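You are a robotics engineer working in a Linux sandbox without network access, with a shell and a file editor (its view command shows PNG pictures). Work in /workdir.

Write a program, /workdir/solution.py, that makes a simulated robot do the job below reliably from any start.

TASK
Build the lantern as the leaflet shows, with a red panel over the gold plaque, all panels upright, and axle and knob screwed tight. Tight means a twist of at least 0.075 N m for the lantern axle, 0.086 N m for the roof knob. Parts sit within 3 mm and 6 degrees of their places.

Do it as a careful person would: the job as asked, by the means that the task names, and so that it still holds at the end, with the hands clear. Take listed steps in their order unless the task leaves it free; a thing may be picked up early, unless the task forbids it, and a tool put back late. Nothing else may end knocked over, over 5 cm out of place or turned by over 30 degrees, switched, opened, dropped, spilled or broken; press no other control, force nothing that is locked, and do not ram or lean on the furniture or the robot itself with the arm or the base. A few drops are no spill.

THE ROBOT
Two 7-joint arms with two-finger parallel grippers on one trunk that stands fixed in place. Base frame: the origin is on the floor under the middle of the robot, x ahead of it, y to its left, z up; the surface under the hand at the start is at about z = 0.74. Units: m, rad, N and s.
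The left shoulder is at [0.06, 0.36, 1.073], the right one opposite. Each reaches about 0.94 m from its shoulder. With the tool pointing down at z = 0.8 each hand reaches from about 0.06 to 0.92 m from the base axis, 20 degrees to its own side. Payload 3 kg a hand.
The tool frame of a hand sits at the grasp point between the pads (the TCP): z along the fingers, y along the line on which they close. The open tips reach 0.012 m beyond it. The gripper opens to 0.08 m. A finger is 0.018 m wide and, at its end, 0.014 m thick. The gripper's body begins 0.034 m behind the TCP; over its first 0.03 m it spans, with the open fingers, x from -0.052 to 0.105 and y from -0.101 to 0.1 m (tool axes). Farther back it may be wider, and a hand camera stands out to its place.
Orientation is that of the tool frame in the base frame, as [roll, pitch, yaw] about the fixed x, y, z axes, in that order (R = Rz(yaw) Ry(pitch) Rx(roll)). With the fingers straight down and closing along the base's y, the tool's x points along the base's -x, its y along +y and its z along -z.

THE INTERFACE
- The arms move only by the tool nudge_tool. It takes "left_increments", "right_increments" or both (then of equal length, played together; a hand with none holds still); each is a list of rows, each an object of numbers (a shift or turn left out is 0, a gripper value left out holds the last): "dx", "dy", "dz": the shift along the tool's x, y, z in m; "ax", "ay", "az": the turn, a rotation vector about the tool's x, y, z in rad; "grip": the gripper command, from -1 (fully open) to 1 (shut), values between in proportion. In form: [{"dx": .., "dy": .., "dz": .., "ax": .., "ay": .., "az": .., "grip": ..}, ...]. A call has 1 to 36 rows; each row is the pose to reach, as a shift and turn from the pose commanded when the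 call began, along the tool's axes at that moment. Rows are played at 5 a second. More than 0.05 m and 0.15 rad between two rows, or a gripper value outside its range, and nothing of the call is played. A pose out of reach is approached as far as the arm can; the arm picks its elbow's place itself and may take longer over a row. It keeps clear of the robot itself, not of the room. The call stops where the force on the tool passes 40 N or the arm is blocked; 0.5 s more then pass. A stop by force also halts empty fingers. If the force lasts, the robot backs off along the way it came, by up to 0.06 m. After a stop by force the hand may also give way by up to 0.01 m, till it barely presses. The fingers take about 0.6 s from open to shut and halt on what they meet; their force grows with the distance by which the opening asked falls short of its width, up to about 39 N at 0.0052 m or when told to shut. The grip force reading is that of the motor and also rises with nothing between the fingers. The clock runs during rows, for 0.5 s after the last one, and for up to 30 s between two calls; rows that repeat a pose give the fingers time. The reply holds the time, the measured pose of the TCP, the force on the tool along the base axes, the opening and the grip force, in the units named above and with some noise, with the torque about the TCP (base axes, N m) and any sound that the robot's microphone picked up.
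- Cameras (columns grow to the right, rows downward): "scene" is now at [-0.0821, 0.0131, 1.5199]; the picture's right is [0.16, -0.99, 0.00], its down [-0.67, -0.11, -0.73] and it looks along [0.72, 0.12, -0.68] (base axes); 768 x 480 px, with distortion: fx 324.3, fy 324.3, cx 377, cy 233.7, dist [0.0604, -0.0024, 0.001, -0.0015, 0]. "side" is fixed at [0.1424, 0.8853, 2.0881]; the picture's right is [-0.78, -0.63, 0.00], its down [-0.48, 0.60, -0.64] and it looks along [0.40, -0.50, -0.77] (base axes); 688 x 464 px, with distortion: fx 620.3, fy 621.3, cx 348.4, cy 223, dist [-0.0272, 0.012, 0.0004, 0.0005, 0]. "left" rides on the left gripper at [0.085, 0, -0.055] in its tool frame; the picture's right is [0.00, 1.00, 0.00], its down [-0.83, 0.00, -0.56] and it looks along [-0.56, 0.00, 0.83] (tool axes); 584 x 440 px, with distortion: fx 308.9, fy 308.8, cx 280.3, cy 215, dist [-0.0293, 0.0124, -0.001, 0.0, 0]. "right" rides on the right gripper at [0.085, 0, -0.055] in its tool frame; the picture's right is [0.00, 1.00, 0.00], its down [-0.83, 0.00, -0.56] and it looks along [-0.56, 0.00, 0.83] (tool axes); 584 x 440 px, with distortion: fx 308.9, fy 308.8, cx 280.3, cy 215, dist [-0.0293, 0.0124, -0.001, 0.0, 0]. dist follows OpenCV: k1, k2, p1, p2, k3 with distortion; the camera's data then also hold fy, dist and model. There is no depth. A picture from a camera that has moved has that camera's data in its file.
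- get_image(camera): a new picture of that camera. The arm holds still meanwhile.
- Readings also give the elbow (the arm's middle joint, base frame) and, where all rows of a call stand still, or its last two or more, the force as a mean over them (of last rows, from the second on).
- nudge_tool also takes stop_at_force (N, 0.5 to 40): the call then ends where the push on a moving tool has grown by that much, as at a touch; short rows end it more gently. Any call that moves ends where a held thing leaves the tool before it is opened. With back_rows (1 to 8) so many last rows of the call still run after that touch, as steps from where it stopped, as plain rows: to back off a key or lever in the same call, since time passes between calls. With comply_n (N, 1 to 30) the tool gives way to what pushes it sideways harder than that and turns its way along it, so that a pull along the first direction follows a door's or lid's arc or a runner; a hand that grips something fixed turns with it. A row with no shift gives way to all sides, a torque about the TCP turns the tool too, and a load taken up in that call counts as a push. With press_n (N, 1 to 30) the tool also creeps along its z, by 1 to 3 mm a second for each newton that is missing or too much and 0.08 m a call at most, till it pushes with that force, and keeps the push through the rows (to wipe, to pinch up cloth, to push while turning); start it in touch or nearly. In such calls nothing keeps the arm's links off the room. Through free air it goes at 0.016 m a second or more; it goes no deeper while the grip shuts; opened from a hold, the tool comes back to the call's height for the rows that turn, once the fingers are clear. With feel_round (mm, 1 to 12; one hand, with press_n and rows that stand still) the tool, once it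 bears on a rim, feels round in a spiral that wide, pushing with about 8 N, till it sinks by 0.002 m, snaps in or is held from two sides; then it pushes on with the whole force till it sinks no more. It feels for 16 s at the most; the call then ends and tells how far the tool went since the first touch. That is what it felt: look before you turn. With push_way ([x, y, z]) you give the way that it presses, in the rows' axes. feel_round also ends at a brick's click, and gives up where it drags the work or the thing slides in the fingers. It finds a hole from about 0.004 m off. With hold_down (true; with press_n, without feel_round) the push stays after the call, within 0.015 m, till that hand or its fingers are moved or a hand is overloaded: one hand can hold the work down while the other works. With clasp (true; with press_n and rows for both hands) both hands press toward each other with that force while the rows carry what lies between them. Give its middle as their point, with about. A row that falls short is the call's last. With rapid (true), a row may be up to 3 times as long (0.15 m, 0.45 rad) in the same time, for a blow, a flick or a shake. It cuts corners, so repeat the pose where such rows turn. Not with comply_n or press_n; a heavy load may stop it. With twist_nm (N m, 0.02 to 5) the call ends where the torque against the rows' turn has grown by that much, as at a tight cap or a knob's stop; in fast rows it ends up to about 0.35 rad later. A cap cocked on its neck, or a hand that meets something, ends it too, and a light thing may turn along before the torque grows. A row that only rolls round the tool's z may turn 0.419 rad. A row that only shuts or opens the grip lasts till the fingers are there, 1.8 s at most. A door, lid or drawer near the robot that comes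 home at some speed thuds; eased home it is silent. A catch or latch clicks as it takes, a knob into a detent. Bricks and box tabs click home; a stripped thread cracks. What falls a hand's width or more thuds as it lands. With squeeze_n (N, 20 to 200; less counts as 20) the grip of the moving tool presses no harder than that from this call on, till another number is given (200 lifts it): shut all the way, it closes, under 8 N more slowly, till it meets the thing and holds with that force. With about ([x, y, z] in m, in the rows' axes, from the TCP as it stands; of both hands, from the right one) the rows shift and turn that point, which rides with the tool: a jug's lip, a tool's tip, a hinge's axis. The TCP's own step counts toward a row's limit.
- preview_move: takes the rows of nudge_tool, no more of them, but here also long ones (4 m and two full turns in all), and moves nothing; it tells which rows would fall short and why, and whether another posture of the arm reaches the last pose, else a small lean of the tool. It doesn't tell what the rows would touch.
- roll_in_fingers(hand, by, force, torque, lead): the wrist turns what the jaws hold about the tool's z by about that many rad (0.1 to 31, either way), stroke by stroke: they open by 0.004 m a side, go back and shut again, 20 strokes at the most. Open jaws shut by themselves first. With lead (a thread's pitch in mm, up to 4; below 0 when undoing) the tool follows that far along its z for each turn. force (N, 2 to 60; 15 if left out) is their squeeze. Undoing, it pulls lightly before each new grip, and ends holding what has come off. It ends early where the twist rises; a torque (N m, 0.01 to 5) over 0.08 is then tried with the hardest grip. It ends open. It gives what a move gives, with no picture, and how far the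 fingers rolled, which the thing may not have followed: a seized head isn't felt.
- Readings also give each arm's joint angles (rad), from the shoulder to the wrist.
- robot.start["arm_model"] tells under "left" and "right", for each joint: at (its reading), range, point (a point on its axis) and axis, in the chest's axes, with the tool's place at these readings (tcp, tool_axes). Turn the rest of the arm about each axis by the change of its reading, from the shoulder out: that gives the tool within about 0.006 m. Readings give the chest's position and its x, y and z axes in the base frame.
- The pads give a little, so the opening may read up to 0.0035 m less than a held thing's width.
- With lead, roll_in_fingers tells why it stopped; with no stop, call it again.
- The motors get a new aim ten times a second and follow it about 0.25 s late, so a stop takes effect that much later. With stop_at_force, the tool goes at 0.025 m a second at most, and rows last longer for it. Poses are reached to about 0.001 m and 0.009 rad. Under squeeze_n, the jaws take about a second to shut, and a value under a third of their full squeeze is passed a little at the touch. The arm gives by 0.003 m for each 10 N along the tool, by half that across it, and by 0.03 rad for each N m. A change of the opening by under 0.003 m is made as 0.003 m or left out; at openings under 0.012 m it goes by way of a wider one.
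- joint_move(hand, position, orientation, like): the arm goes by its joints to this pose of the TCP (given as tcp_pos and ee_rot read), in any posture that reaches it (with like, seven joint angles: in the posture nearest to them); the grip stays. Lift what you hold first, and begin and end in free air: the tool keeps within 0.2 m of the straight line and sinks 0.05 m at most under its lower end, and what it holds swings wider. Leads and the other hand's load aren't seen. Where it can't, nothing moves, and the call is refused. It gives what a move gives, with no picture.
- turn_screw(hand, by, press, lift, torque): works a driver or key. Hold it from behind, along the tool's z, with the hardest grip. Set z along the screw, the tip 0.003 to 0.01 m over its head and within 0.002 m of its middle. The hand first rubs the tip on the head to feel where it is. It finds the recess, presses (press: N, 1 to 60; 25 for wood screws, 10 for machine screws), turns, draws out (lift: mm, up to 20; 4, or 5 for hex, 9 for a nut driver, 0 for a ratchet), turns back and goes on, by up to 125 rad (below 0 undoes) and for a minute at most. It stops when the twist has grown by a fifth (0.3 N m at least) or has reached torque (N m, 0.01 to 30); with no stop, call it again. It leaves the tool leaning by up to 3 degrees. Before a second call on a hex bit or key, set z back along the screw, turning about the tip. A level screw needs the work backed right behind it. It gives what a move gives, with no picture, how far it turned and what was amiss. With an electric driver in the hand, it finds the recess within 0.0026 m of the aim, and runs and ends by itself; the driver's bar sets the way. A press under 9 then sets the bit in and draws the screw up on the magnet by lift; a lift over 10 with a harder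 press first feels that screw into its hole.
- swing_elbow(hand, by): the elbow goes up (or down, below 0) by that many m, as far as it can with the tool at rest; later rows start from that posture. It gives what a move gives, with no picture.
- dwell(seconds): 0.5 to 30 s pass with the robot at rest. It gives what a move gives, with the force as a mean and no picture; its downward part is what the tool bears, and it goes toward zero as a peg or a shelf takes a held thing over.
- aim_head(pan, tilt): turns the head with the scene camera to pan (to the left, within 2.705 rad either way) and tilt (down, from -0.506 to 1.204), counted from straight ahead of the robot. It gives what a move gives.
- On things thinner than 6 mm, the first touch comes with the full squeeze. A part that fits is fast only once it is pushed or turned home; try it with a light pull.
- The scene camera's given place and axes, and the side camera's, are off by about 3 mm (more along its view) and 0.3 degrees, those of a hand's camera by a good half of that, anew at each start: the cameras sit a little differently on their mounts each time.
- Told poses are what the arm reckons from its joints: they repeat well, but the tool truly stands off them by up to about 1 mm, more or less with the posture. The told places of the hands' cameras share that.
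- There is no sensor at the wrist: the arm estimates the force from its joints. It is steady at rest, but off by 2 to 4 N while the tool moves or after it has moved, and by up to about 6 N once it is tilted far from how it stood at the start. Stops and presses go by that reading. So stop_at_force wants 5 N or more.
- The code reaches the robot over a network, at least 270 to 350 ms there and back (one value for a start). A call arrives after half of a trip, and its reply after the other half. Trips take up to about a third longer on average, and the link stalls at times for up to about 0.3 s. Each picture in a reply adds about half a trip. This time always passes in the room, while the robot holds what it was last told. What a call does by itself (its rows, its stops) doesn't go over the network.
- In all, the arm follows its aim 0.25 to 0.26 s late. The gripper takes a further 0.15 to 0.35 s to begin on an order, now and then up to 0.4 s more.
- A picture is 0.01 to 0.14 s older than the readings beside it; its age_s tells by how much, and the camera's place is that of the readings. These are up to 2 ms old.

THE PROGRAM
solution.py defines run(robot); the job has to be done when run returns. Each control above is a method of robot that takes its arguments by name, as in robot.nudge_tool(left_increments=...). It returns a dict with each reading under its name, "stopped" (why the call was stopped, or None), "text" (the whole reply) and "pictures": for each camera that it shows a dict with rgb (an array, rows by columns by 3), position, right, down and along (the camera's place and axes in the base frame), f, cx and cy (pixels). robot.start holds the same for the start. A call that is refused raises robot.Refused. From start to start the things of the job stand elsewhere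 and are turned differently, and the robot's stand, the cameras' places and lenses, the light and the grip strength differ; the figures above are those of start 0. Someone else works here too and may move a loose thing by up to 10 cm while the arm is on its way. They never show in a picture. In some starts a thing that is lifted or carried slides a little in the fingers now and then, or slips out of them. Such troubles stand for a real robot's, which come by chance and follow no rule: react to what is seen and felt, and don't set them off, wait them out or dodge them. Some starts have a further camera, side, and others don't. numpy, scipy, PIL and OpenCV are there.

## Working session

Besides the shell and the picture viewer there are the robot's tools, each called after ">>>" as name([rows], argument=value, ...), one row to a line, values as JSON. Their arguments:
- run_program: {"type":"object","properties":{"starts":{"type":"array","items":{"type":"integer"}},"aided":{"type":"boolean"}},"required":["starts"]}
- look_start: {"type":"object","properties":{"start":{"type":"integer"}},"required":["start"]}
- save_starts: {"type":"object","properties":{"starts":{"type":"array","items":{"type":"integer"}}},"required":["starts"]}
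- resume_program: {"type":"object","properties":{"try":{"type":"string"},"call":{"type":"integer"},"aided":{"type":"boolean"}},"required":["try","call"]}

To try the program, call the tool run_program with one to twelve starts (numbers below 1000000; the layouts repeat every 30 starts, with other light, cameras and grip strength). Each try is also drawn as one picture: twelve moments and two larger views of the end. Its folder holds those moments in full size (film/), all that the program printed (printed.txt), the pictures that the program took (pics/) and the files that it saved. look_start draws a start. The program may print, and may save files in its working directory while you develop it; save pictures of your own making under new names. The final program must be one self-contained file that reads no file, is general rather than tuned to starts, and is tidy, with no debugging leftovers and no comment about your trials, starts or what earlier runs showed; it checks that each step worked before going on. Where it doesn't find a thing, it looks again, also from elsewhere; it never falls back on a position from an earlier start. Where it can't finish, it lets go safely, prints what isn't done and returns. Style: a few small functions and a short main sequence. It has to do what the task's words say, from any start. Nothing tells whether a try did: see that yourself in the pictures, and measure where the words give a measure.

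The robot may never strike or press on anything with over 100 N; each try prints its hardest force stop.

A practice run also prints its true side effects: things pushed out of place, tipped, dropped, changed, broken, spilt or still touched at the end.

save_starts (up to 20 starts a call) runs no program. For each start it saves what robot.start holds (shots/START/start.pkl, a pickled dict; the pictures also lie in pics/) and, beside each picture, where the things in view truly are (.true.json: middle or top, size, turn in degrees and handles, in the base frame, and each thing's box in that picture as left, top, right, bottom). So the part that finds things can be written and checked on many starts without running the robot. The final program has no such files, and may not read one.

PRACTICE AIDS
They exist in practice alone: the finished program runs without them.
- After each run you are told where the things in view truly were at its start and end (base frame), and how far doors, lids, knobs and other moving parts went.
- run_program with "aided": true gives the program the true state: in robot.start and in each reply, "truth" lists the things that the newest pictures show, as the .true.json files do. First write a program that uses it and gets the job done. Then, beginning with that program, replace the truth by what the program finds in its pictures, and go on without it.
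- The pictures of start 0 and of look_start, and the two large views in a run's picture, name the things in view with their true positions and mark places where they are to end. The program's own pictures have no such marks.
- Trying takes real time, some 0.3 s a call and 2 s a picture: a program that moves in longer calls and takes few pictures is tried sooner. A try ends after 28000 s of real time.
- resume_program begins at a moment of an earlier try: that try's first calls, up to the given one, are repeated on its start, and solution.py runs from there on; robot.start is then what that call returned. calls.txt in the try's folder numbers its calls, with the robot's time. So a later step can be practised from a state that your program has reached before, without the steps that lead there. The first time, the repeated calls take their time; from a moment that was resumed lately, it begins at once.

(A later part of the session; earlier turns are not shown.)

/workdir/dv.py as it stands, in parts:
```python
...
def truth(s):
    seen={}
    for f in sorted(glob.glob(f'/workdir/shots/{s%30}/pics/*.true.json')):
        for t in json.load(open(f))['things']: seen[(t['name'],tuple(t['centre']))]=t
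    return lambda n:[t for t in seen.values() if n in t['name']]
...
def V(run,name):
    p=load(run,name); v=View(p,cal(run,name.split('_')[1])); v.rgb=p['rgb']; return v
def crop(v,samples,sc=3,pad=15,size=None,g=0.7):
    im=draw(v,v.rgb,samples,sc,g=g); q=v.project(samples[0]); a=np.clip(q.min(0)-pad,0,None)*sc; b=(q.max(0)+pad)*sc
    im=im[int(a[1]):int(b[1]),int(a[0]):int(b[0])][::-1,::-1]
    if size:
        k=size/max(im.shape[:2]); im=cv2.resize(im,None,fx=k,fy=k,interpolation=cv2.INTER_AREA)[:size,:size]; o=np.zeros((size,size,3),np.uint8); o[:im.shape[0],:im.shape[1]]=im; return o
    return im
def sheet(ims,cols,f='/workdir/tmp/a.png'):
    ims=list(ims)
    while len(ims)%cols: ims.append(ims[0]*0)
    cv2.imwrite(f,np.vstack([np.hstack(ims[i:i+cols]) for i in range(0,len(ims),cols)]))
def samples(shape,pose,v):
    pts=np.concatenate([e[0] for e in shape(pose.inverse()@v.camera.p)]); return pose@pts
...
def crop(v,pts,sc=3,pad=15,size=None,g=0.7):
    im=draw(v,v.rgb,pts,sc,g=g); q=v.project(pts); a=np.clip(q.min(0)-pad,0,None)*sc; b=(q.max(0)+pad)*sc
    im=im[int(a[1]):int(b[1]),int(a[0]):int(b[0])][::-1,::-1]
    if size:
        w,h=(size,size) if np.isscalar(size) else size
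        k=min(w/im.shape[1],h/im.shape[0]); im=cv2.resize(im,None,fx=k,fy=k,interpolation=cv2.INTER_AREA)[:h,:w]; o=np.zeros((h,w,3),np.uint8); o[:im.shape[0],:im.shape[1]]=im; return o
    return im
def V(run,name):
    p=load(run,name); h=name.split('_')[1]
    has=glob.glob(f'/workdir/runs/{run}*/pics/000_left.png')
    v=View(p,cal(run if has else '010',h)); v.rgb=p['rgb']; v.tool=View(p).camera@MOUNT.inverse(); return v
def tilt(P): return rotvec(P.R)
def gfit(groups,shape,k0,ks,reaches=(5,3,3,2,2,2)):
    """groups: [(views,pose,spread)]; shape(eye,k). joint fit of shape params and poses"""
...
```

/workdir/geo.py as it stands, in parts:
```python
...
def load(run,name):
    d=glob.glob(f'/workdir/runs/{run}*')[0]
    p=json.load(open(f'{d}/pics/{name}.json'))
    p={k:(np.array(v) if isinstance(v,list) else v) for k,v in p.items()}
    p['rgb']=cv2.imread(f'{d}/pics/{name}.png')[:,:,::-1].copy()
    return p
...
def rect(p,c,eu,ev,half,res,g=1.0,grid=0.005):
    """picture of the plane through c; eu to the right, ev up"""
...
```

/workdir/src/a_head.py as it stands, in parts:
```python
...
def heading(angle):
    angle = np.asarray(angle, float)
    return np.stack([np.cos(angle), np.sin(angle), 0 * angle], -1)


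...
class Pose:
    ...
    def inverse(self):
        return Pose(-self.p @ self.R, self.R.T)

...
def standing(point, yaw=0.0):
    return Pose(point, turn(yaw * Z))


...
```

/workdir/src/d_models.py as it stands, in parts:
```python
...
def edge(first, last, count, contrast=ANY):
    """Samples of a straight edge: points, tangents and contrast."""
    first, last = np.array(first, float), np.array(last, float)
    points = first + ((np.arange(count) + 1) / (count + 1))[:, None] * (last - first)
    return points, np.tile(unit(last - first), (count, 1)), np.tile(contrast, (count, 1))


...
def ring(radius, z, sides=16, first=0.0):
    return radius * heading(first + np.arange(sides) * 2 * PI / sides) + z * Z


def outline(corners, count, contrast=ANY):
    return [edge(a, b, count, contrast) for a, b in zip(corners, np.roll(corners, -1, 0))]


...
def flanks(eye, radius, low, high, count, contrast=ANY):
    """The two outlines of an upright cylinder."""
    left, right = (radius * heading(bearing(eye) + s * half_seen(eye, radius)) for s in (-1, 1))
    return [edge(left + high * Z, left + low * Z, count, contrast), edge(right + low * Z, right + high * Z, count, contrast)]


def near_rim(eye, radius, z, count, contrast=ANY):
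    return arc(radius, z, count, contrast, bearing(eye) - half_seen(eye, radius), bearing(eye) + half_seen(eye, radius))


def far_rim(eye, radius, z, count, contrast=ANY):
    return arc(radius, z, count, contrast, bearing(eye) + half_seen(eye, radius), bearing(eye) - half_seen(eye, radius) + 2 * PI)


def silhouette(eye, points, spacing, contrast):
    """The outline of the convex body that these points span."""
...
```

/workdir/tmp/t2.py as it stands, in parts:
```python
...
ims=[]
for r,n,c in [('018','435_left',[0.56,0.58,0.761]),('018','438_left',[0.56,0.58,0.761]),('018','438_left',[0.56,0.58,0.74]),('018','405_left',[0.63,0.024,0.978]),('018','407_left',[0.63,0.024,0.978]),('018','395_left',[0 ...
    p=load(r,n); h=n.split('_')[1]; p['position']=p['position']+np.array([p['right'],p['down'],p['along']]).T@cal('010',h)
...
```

View /workdir/tmp/a.png

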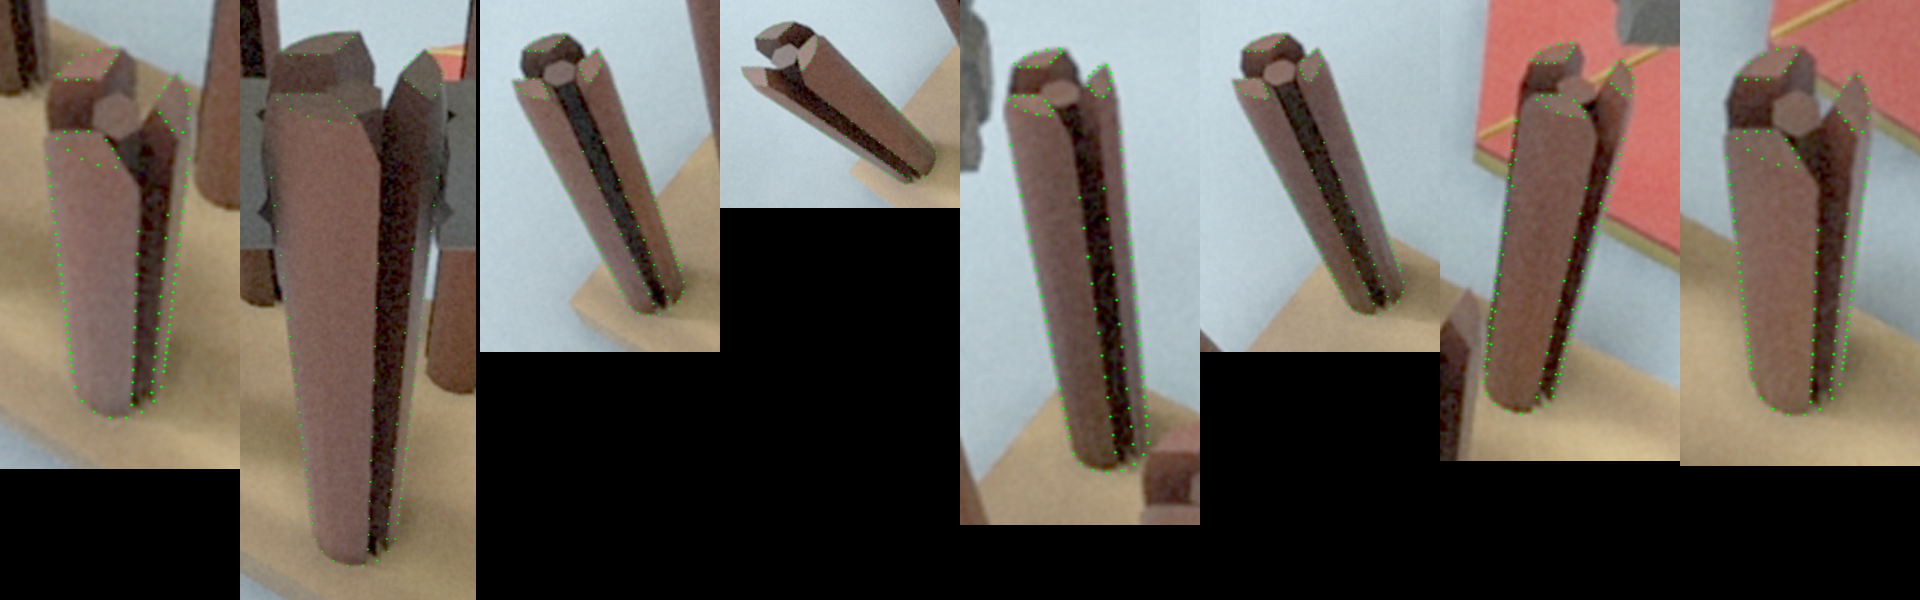

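```bash
cd /workdir; python - <<'E'
exec(open('dv.py').read())
ims=[]
def show(G,Ps,shape,k,top,size=(240,400),sc=3,which=None):
    for (vs,_,_),P in zip(G,Ps):
        print('   ',P.p,P@(0,0,top),tilt(P))
        for v in vs[:which]: ims.append(crop(v,samples(lambda e:shape(e,k),P,v),sc,size=size,g=.6))
def axle(eye,k):
    r,rs,hs,h,ht,rt,rth=k
    return flanks(eye,r,hs+.004,ht,30)+flanks(eye,rth,ht,h-.002,8)+flanks(eye,rs,0,hs,8)+[near_rim(eye,rs,0,5),arc(rt,h,10),near_rim(eye,r,ht,4),near_rim(eye,rs,hs,5)]
sp=[.002,.002,.0003,.01,.01,0]
G=[([V('010','002_left'),V('010','004_left')],standing((0.573,0.19,0.76)),sp),([V('014','147_right'),V('014','144_right')],standing((0.6295,0.0248,0.762)),sp),([V('013','124_left'),V('013','119_left')],standing((0.6295,0.0248,0.762)),sp)]
k,Ps=gfit(G,axle,[.00375,.00675,.041,.1865,.1695,.0033,.00375],[.0003,.0005,.002,.002,.002,.0005,.0003],(8,5,5,3,3,2,2,2)); show(G,Ps,axle,k,k[3])
def lamp(eye,k):
    R,h,r=k
    return flanks(eye,R,0,h,5)+[near_rim(eye,R,0,16),far_rim(eye,R,h,20),near_rim(eye,R,h,10),arc(r,h,12,LIGHTER)]
sp=[.002,.002,.0003,.003,.003,0]
G=[([V('014','132_right'),V('014','134_right')],standing((0.775,-0.132,0.74)),sp)]
k,Ps=gfit(G,lamp,[.027,.018,.0076],[.001,.002,.001],(8,5,5,3,3,2,2,2)); show(G,Ps,lamp,k,k[1])
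def drum(eye,k):
    R,h,b1,b2,r=k
    return flanks(eye,R,b1,b2,10,REDDER)+[near_rim(eye,R,0,12,-GOLDEN),near_rim(eye,R,b1,12,GOLDEN),near_rim(eye,R,b2,16,-GOLDEN),near_rim(eye,R,h,16,GOLDEN),far_rim(eye,R,h,16)]
G=[([V('014','151_right'),V('014','153_right')],standing((0.731,-0.318,0.74)),sp)]
k,Ps=gfit(G,drum,[.0275,.066,.005,.061,.0045],[.001,.002,.002,.002,.001],(8,5,5,3,3,2,2,2)); show(G,Ps,drum,k,k[1])
def roof(eye,k):
    R,e,rb,h,r,z1,z2,w=k
    parts=outline(ring(R,e,6),12,-REDDER)+[arc(r,h,10,LIGHTER),arc(rb,h,20)]
    for a in np.arange(6)*PI/3:
        for s in (1,-1):
            side=s*w*heading(a+PI/2); parts.append(edge(.025*heading(a)+z1*Z+side,.1*heading(a)+z2*Z+side,8,-s*REDDER))
    return parts
sp=[.002,.002,.0003,.003,.003,.03]
G=[([V('018','391_left'),V('018','395_left')],standing((0.809,0.328,0.74),np.radians(24)),sp)]
k,Ps=gfit(G,roof,[.112,.01,.015,.055,.0045,.039,.016,.0013],[.002,.003,.001,.001,.001,.003,.003,.0005],(8,8,5,5,3,3,2,2,2)); show(G,Ps,roof,k,k[3],(480,400))
def base(eye,k):
    R,h,rs,t=k
    parts=outline(ring(R,h,6),12,BLUER)
    for a in np.arange(6)*PI/3: parts+=outline(ring(t,h,3,a)+rs*heading(a),3,LIGHTER)
    return parts
G=[([V('013','124_left'),V('014','147_right'),V('013','119_left')],standing((0.6295,0.0248,0.74),-.157),sp)]
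k,Ps=gfit(G,base,[.11,.022,.085,.0107],[.002,.003,.002,.001],(8,8,5,5,3,3,2,2,2)); show(G,Ps,base,k,k[1],(240,400),which=2)
cv2.imwrite('tmp/a.png',np.vstack([np.hstack(ims[:8]),np.hstack(ims[8:])]))
E
```

```text
k [0.0038 0.0068 0.0407 0.1875 0.1698 0.0031 0.0037] sd mm [0.0572 0.1833 1.6689 0.3104 0.3948 0.1731 0.0745] share 0.7
    [0.5726 0.1897 0.76  ] [0.5724 0.1894 0.9474] [ 0.0013 -0.0011  0.    ]
    [0.6293 0.0242 0.762 ] [0.629  0.0244 0.9494] [-0.0009 -0.0013  0.    ]
    [0.6311 0.0253 0.7621] [0.6308 0.0252 0.9495] [ 0.0005 -0.0015  0.    ]
k [0.0269 0.0206 0.0075] sd mm [0.1829 0.3574 0.2542] share 0.78
    [ 0.7742 -0.1321  0.7401] [ 0.7742 -0.1321  0.7607] [0.     0.0003 0.    ]
k [0.0288 0.0682 0.0048 0.0644 0.0045] sd mm [0.273  0.8074 0.7552 0.4014 1.    ] share 0.36
    [ 0.7313 -0.3186  0.7401] [ 0.7313 -0.3186  0.8083] [0.0001 0.0009 0.    ]
k [0.1117 0.0127 0.015  0.0548 0.0042 0.033  0.0163 0.0019] sd mm [0.2949 0.4216 0.2192 0.3687 0.2861 0.5879 0.5472 0.1143] share 0.71
    [0.8087 0.3276 0.74  ] [0.8087 0.3275 0.7947] [ 0.0001 -0.0003  0.4104]
k [0.1097 0.0223 0.0855 0.0102] sd mm [0.2553 0.5465 0.2639 0.2928] share 0.67
    [0.6286 0.0238 0.74  ] [0.6286 0.0238 0.7623] [ 0.0002 -0.0005 -0.1564]
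```

View /workdir/tmp/a.png

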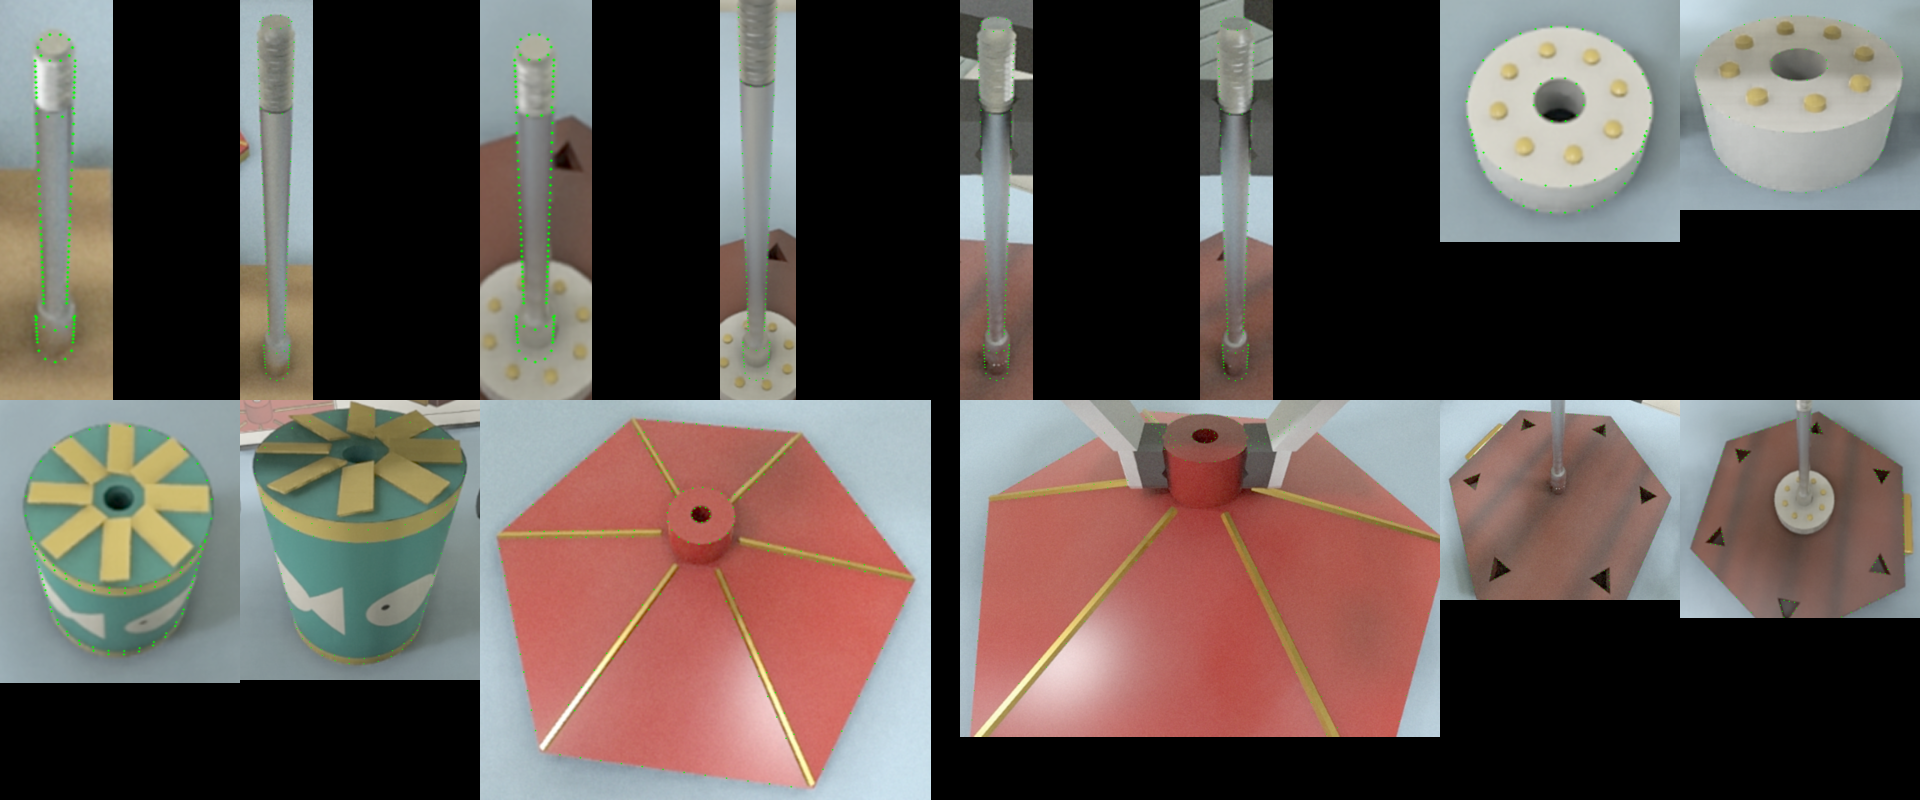

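```bash
cd /workdir; python - <<'E'
exec(open('dv.py').read())
ims=[]
def show(G,Ps,shape,k,top,size=(320,440),sc=2,which=None):
    for (vs,_,_),P in zip(G,Ps):
        print('   ',P.p,P@(0,0,top),tilt(P))
        for v in vs[:which]: ims.append(crop(v,samples(lambda e:shape(e,k),P,v),sc,size=size,g=.6))
sp=[.002,.002,.0003,.003,.003,0]
def drum(eye,k):
    R,h,b1,b2,r=k
    return flanks(eye,R,b1,b2,10,REDDER)+[near_rim(eye,R,0,12,-GOLDEN),near_rim(eye,R,b1,12,GOLDEN),near_rim(eye,R,b2,16,-GOLDEN),near_rim(eye,R,h,16,GOLDEN),far_rim(eye,R,h,16)]
G=[([V('014','151_right'),V('014','153_right')],standing((0.731,-0.318,0.74)),sp)]
for h,b2 in ((.064,.058),(.067,.061),(.069,.063)):
    k,Ps=gfit(G,drum,[.028,h,.005,b2,.0045],[.001,.002,.002,.002,.001],(12,12,8,8,5,5,3,3,2,2,2))
show(G,Ps,drum,k,k[1])
def box(w,t,lo,hi): return np.array([(a*w,b*t,z) for z in(lo,hi) for a,b in((1,1),(-1,1),(-1,-1),(1,-1))])
def panel(eye,k,c):
    w,t,h=k; B=box(w,t,0,h); parts=silhouette(eye,B,0.004,c)
    s=np.sign(eye[0])
    return parts+[edge((s*w,-t,h),(s*w,t,h),5)]
sp=[.002,.002,.001,.03,.003,.02]
for c,G in ((-GOLDEN,[([V('017','335_right')],standing((.504,-.343,.748),np.radians(-87)),sp),([V('017','338_right')],standing((.504,-.343,.748),np.radians(-87)),sp),([V('017','335_right'),V('017','338_right')],standing((.556,-.34,.748),np.radians(-87)),sp)]),(-REDDER,[([V('017','280_right')],standing((.499,-.233,.748),np.radians(-87)),sp),([V('017','283_right')],standing((.499,-.233,.748),np.radians(-87)),sp)])):
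    sh=lambda e,k:panel(e,k,c)
    k,Ps=gfit(G,sh,[.0375,.0025,.123],[.0005,.0003,.0003],(12,12,8,8,5,5,3,3,2,2,2)); show(G,Ps,sh,k,k[2],which=1)
def knob(eye,k):
    R,h1,r2,h2,r3,h3=k
    return silhouette(eye,np.vstack([ring(R,0,24),ring(R,h1,24),ring(r2,h2,24),ring(r3,h3,24)]),0.004,-GOLDEN)
for n in('440_left','460_left','462_left','466_left'):
    v=V('019',n); print(n,v.tool.p)
v=V('019','462_left'); p0=at(v.tool.p,.74)
G=[([V('019','440_left'),V('019','460_left')],standing(p0),[.003,.003,.0003,.003,.003,0]),([V('019','466_left')],standing(V('019','466_left').tool.p-.016*Z),[.002,.001,.002,.02,.02,0])]
k,Ps=gfit(G,knob,[.0128,.021,.0095,.029,.003,.034],[.0005,.002,.001,.001,.001,.001],(12,12,8,8,5,5,3,3,2,2,2)); show(G,Ps,knob,k,k[5],sc=4)
sheet(ims,5)
E
```

```text
k [0.0288 0.0701 0.0049 0.0643 0.0045] sd mm [0.1732 0.3362 0.7133 0.3869 1.    ] share 0.5
k [0.0287 0.0702 0.0051 0.0645 0.0045] sd mm [0.1694 0.34   0.7175 0.3799 1.    ] share 0.51
k [0.0287 0.0704 0.0053 0.0647 0.0045] sd mm [0.1622 0.3637 0.7646 0.402  1.    ] share 0.53
    [ 0.7309 -0.3186  0.7401] [ 0.7309 -0.3186  0.8105] [-0.0002  0.0001  0.    ]
k [0.0374 0.0027 0.1232] sd mm [0.3929 0.0997 0.2802] share 0.28
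    [ 0.5035 -0.3431  0.748 ] [ 0.5035 -0.3432  0.8712] [ 0.0005  0.0005 -1.5217]
    [ 0.5047 -0.3428  0.7481] [ 0.5048 -0.3426  0.8712] [-0.0018 -0.0009 -1.5291]
    [ 0.5592 -0.3376  0.7497] [ 0.5595 -0.3375  0.8729] [-0.0019  0.001  -1.5412]
k [0.0375 0.0024 0.123 ] sd mm [0.3998 0.1244 0.2893] share 0.51
    [ 0.5004 -0.2331  0.7479] [ 0.5004 -0.2332  0.8709] [ 0.0001  0.0002 -1.524 ]
    [ 0.4986 -0.2329  0.7483] [ 0.4986 -0.2327  0.8714] [-0.001  -0.0012 -1.5282]
440_left [0.5606 0.5802 0.8544]
460_left [0.5594 0.5804 0.7556]
462_left [0.5594 0.5804 0.7556]
466_left [0.6291 0.0249 0.9746]
k [0.012  0.0206 0.0083 0.0276 0.0021 0.0326] sd mm [0.147  0.9699 0.812  0.735  0.6917 0.4455] share 0.7
    [0.5599 0.5804 0.7398] [0.5598 0.5804 0.7724] [ 0.     -0.0002  0.    ]
    [0.63   0.0249 0.9587] [0.6301 0.0248 0.9913] [0.0025 0.0017 0.    ]
```

View /workdir/tmp/a.png

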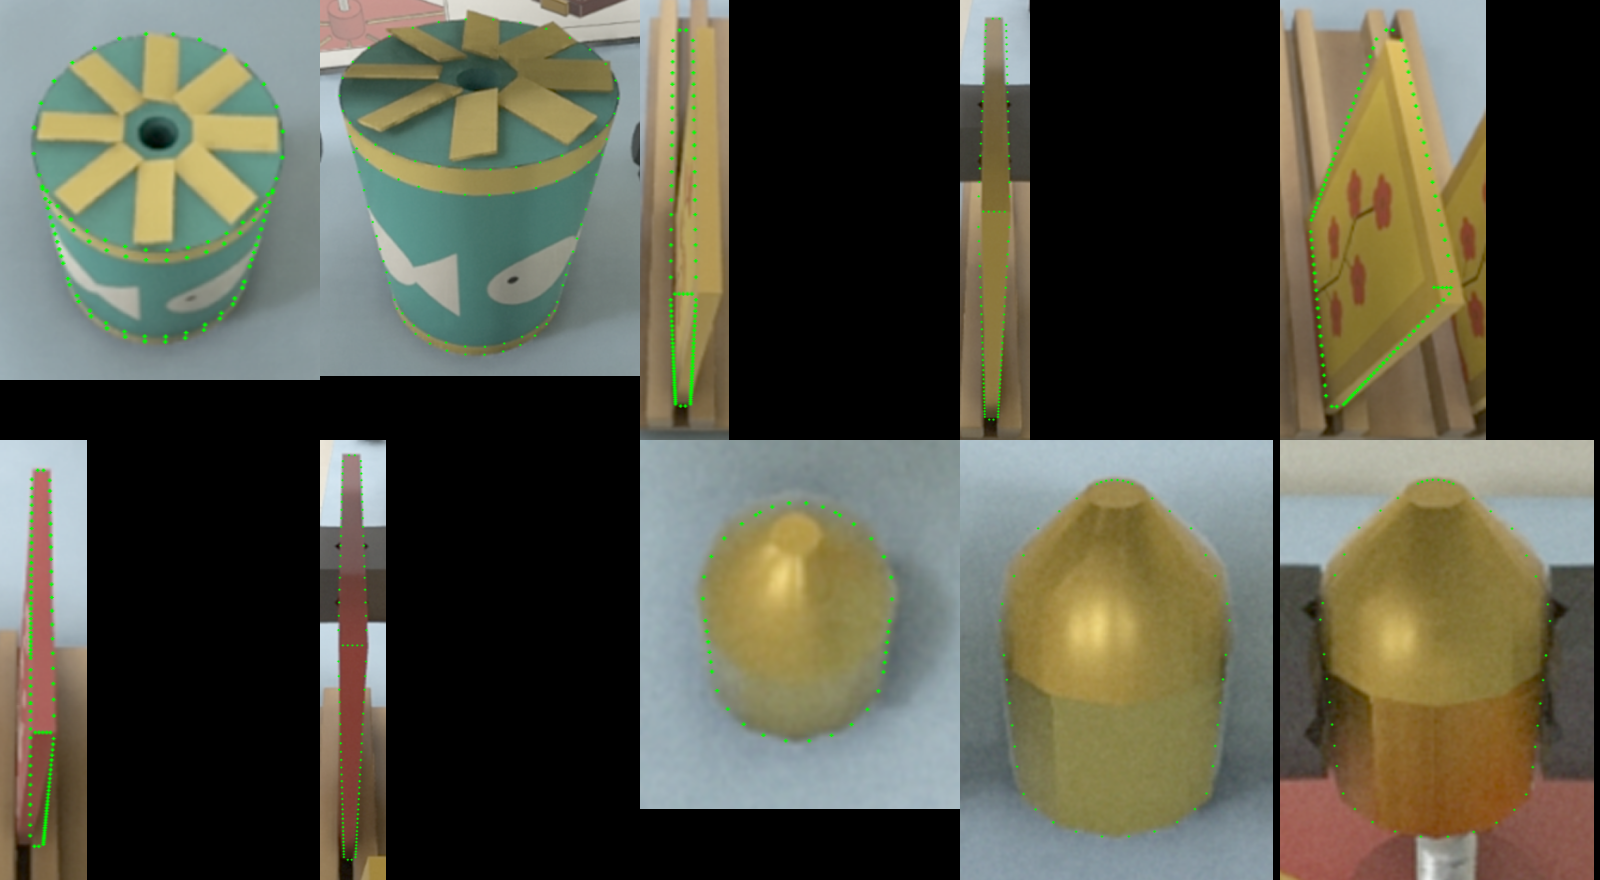

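```bash
cd /workdir; python - <<'E'
exec(open('dv.py').read())
from geo import rect
for s in range(30):
    T=truth(s); P=np.array([t['centre'] for t in T('post')]); c=P.mean(0); y=np.radians(T('post')[0]['yaw'])
    R=np.array([t['centre'] for t in T('red silk')]); Yl=np.array([t['centre'] for t in T('yellow silk')]); cy=np.radians(T('red silk')[0]['yaw'])
    cc=np.vstack([R,Yl]).mean(0); F=standing(cc,cy).inverse()
    if s<30: print(s,len(P),c[:2].round(2),round(np.degrees(y)),'comb',cc[:2].round(2),round(np.degrees(cy)),np.sort((F@R)[:,0]*1e3).round().astype(int),np.sort((F@R)[:,1]*1e3).round().astype(int),np.sort((F@Yl)[:,0]*1e3).round().astype(int), 'base',np.round(T('base')[0]['centre'][:2],2),round(T('base')[0]['yaw']))
a=load('007_start30','003_right'); b=load('007_start30','000_side'); c=load('007_start33','003_right')
ims=[rect(a,(1.0,-.25,.74),(0,-1,0),(1,0,0),.3,.001,grid=.05),rect(b,(1.0,-.25,.74),(0,-1,0),(1,0,0),.3,.001,grid=.05),cv2.resize(b['rgb'][:,:,::-1],(890,600))]
cv2.imwrite('tmp/a.png',np.hstack([i[:600] for i in ims]))
E
```

```text
0 6 [0.7  0.43] 0 comb [ 0.71 -0.2 ] -101 [-56 -55 -55] [-52   0  52] [55 55 55] base [0.86 0.08] -101
1 6 [0.59 0.26] 6 comb [ 0.69 -0.38] -80 [-56 -55 -55] [-51   0  52] [54 55 55] base [ 0.69 -0.04] -175
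2 6 [0.56 0.28] -4 comb [ 0.64 -0.37] -86 [-55 -55 -55] [-51   1  53] [55 55 55] base [ 0.74 -0.05] -96
3 6 [0.55 0.4 ] 4 comb [ 0.73 -0.22] -88 [-55 -55 -55] [-51   1  53] [55 55 55] base [0.76 0.04] -82
4 6 [0.6  0.33] 0 comb [ 0.55 -0.29] -87 [-55 -55 -55] [-51   1  53] [55 55 55] base [0.63 0.02] 0
5 6 [0.61 0.47] -4 comb [ 0.62 -0.11] -85 [-55 -55 -55] [-51   1  53] [55 55 55] base [0.75 0.13] -85
6 6 [0.62 0.3 ] 11 comb [ 0.77 -0.31] -106 [-56 -55 -54] [-51   1  53] [55 55 56] base [ 0.83 -0.07] -176
7 6 [0.59 0.34] 0 comb [ 0.62 -0.32] -100 [-55 -55 -54] [-51   0  52] [55 55 55] base [0.76 0.01] 155
8 6 [0.64 0.3 ] -3 comb [ 0.68 -0.34] -57 [-55 -55 -55] [-51   1  53] [55 55 55] base [ 0.85 -0.08] 90
9 6 [0.54 0.22] 3 comb [ 0.7  -0.37] -86 [-55 -55 -54] [-52   0  52] [55 55 55] base [ 0.77 -0.08] 169
10 6 [0.6  0.41] 0 comb [ 0.72 -0.24] -55 [-55 -55 -55] [-51   1  53] [55 55 55] base [0.79 0.02] 2
11 6 [0.62 0.32] 7 comb [ 0.72 -0.36] -91 [-55 -55 -55] [-51   1  53] [55 55 55] base [ 0.83 -0.04] -90
12 6 [0.61 0.34] -4 comb [ 0.73 -0.34] -75 [-55 -55 -54] [-51   1  53] [54 55 55] base [ 0.8  -0.03] 89
13 6 [0.56 0.38] 1 comb [ 0.64 -0.26] -89 [-55 -55 -55] [-51   1  53] [55 55 55] base [0.81 0.04] -101
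14 6 [0.6  0.41] -3 comb [ 0.68 -0.27] -73 [-55 -55 -55] [-51   1  52] [55 55 55] base [ 0.86 -0.01] -89
15 6 [0.61 0.39] -17 comb [ 0.6  -0.22] -90 [-55 -55 -55] [-52   0  52] [55 55 55] base [0.74 0.04] -86
16 6 [0.6  0.36] -4 comb [ 0.74 -0.29] -127 [-56 -55 -55] [-51   1  53] [55 55 55] base [0.77 0.  ] -98
17 6 [0.62 0.26] -17 comb [ 0.58 -0.41] -101 [-55 -55 -55] [-51   1  53] [54 55 55] base [ 0.72 -0.1 ] -89
18 6 [0.67 0.42] 0 comb [ 0.79 -0.22] -81 [-55 -55 -55] [-51   1  53] [54 55 55] base [0.82 0.02] -1
19 6 [0.71 0.39] 13 comb [ 0.79 -0.25] -76 [-56 -55 -55] [-51   0  53] [55 55 56] base [0.86 0.03] -80
20 6 [0.58 0.22] -7 comb [ 0.63 -0.38] -101 [-55 -55 -55] [-51   1  53] [55 55 55] base [ 0.75 -0.08] 175
21 6 [0.61 0.32] 7 comb [ 0.57 -0.27] -104 [-55 -55 -55] [-52   1  53] [55 55 55] base [0.67 0.  ] -97
22 6 [0.66 0.38] 0 comb [ 0.74 -0.27] -114 [-56 -55 -55] [-51   1  53] [55 55 55] base [0.89 0.03] 17
23 6 [0.55 0.4 ] 8 comb [ 0.67 -0.27] -112 [-55 -55 -55] [-51   1  53] [55 55 56] base [0.75 0.01] 8
24 6 [0.58 0.29] 2 comb [ 0.65 -0.33] -56 [-56 -55 -55] [-52   0  52] [55 55 56] base [ 0.73 -0.05] 114
25 6 [0.64 0.39] -3 comb [ 0.56 -0.26] -91 [-55 -55 -54] [-52   0  52] [55 55 56] base [0.74 0.03] -112
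26 6 [0.56 0.26] -6 comb [ 0.59 -0.4 ] -80 [-55 -55 -54] [-52   0  53] [54 55 55] base [ 0.78 -0.11] -177
27 6 [0.6  0.47] -1 comb [ 0.68 -0.18] -107 [-55 -55 -54] [-50   1  53] [55 55 55] base [0.81 0.16] 0
28 6 [0.57 0.32] 5 comb [ 0.69 -0.25] -79 [-55 -54 -54] [-51   1  53] [55 55 55] base [0.76 0.  ] -97
29 6 [0.6  0.38] 0 comb [ 0.75 -0.17] -109 [-55 -55 -55] [-51   1  53] [55 55 56] base [0.76 0.07] 93
```

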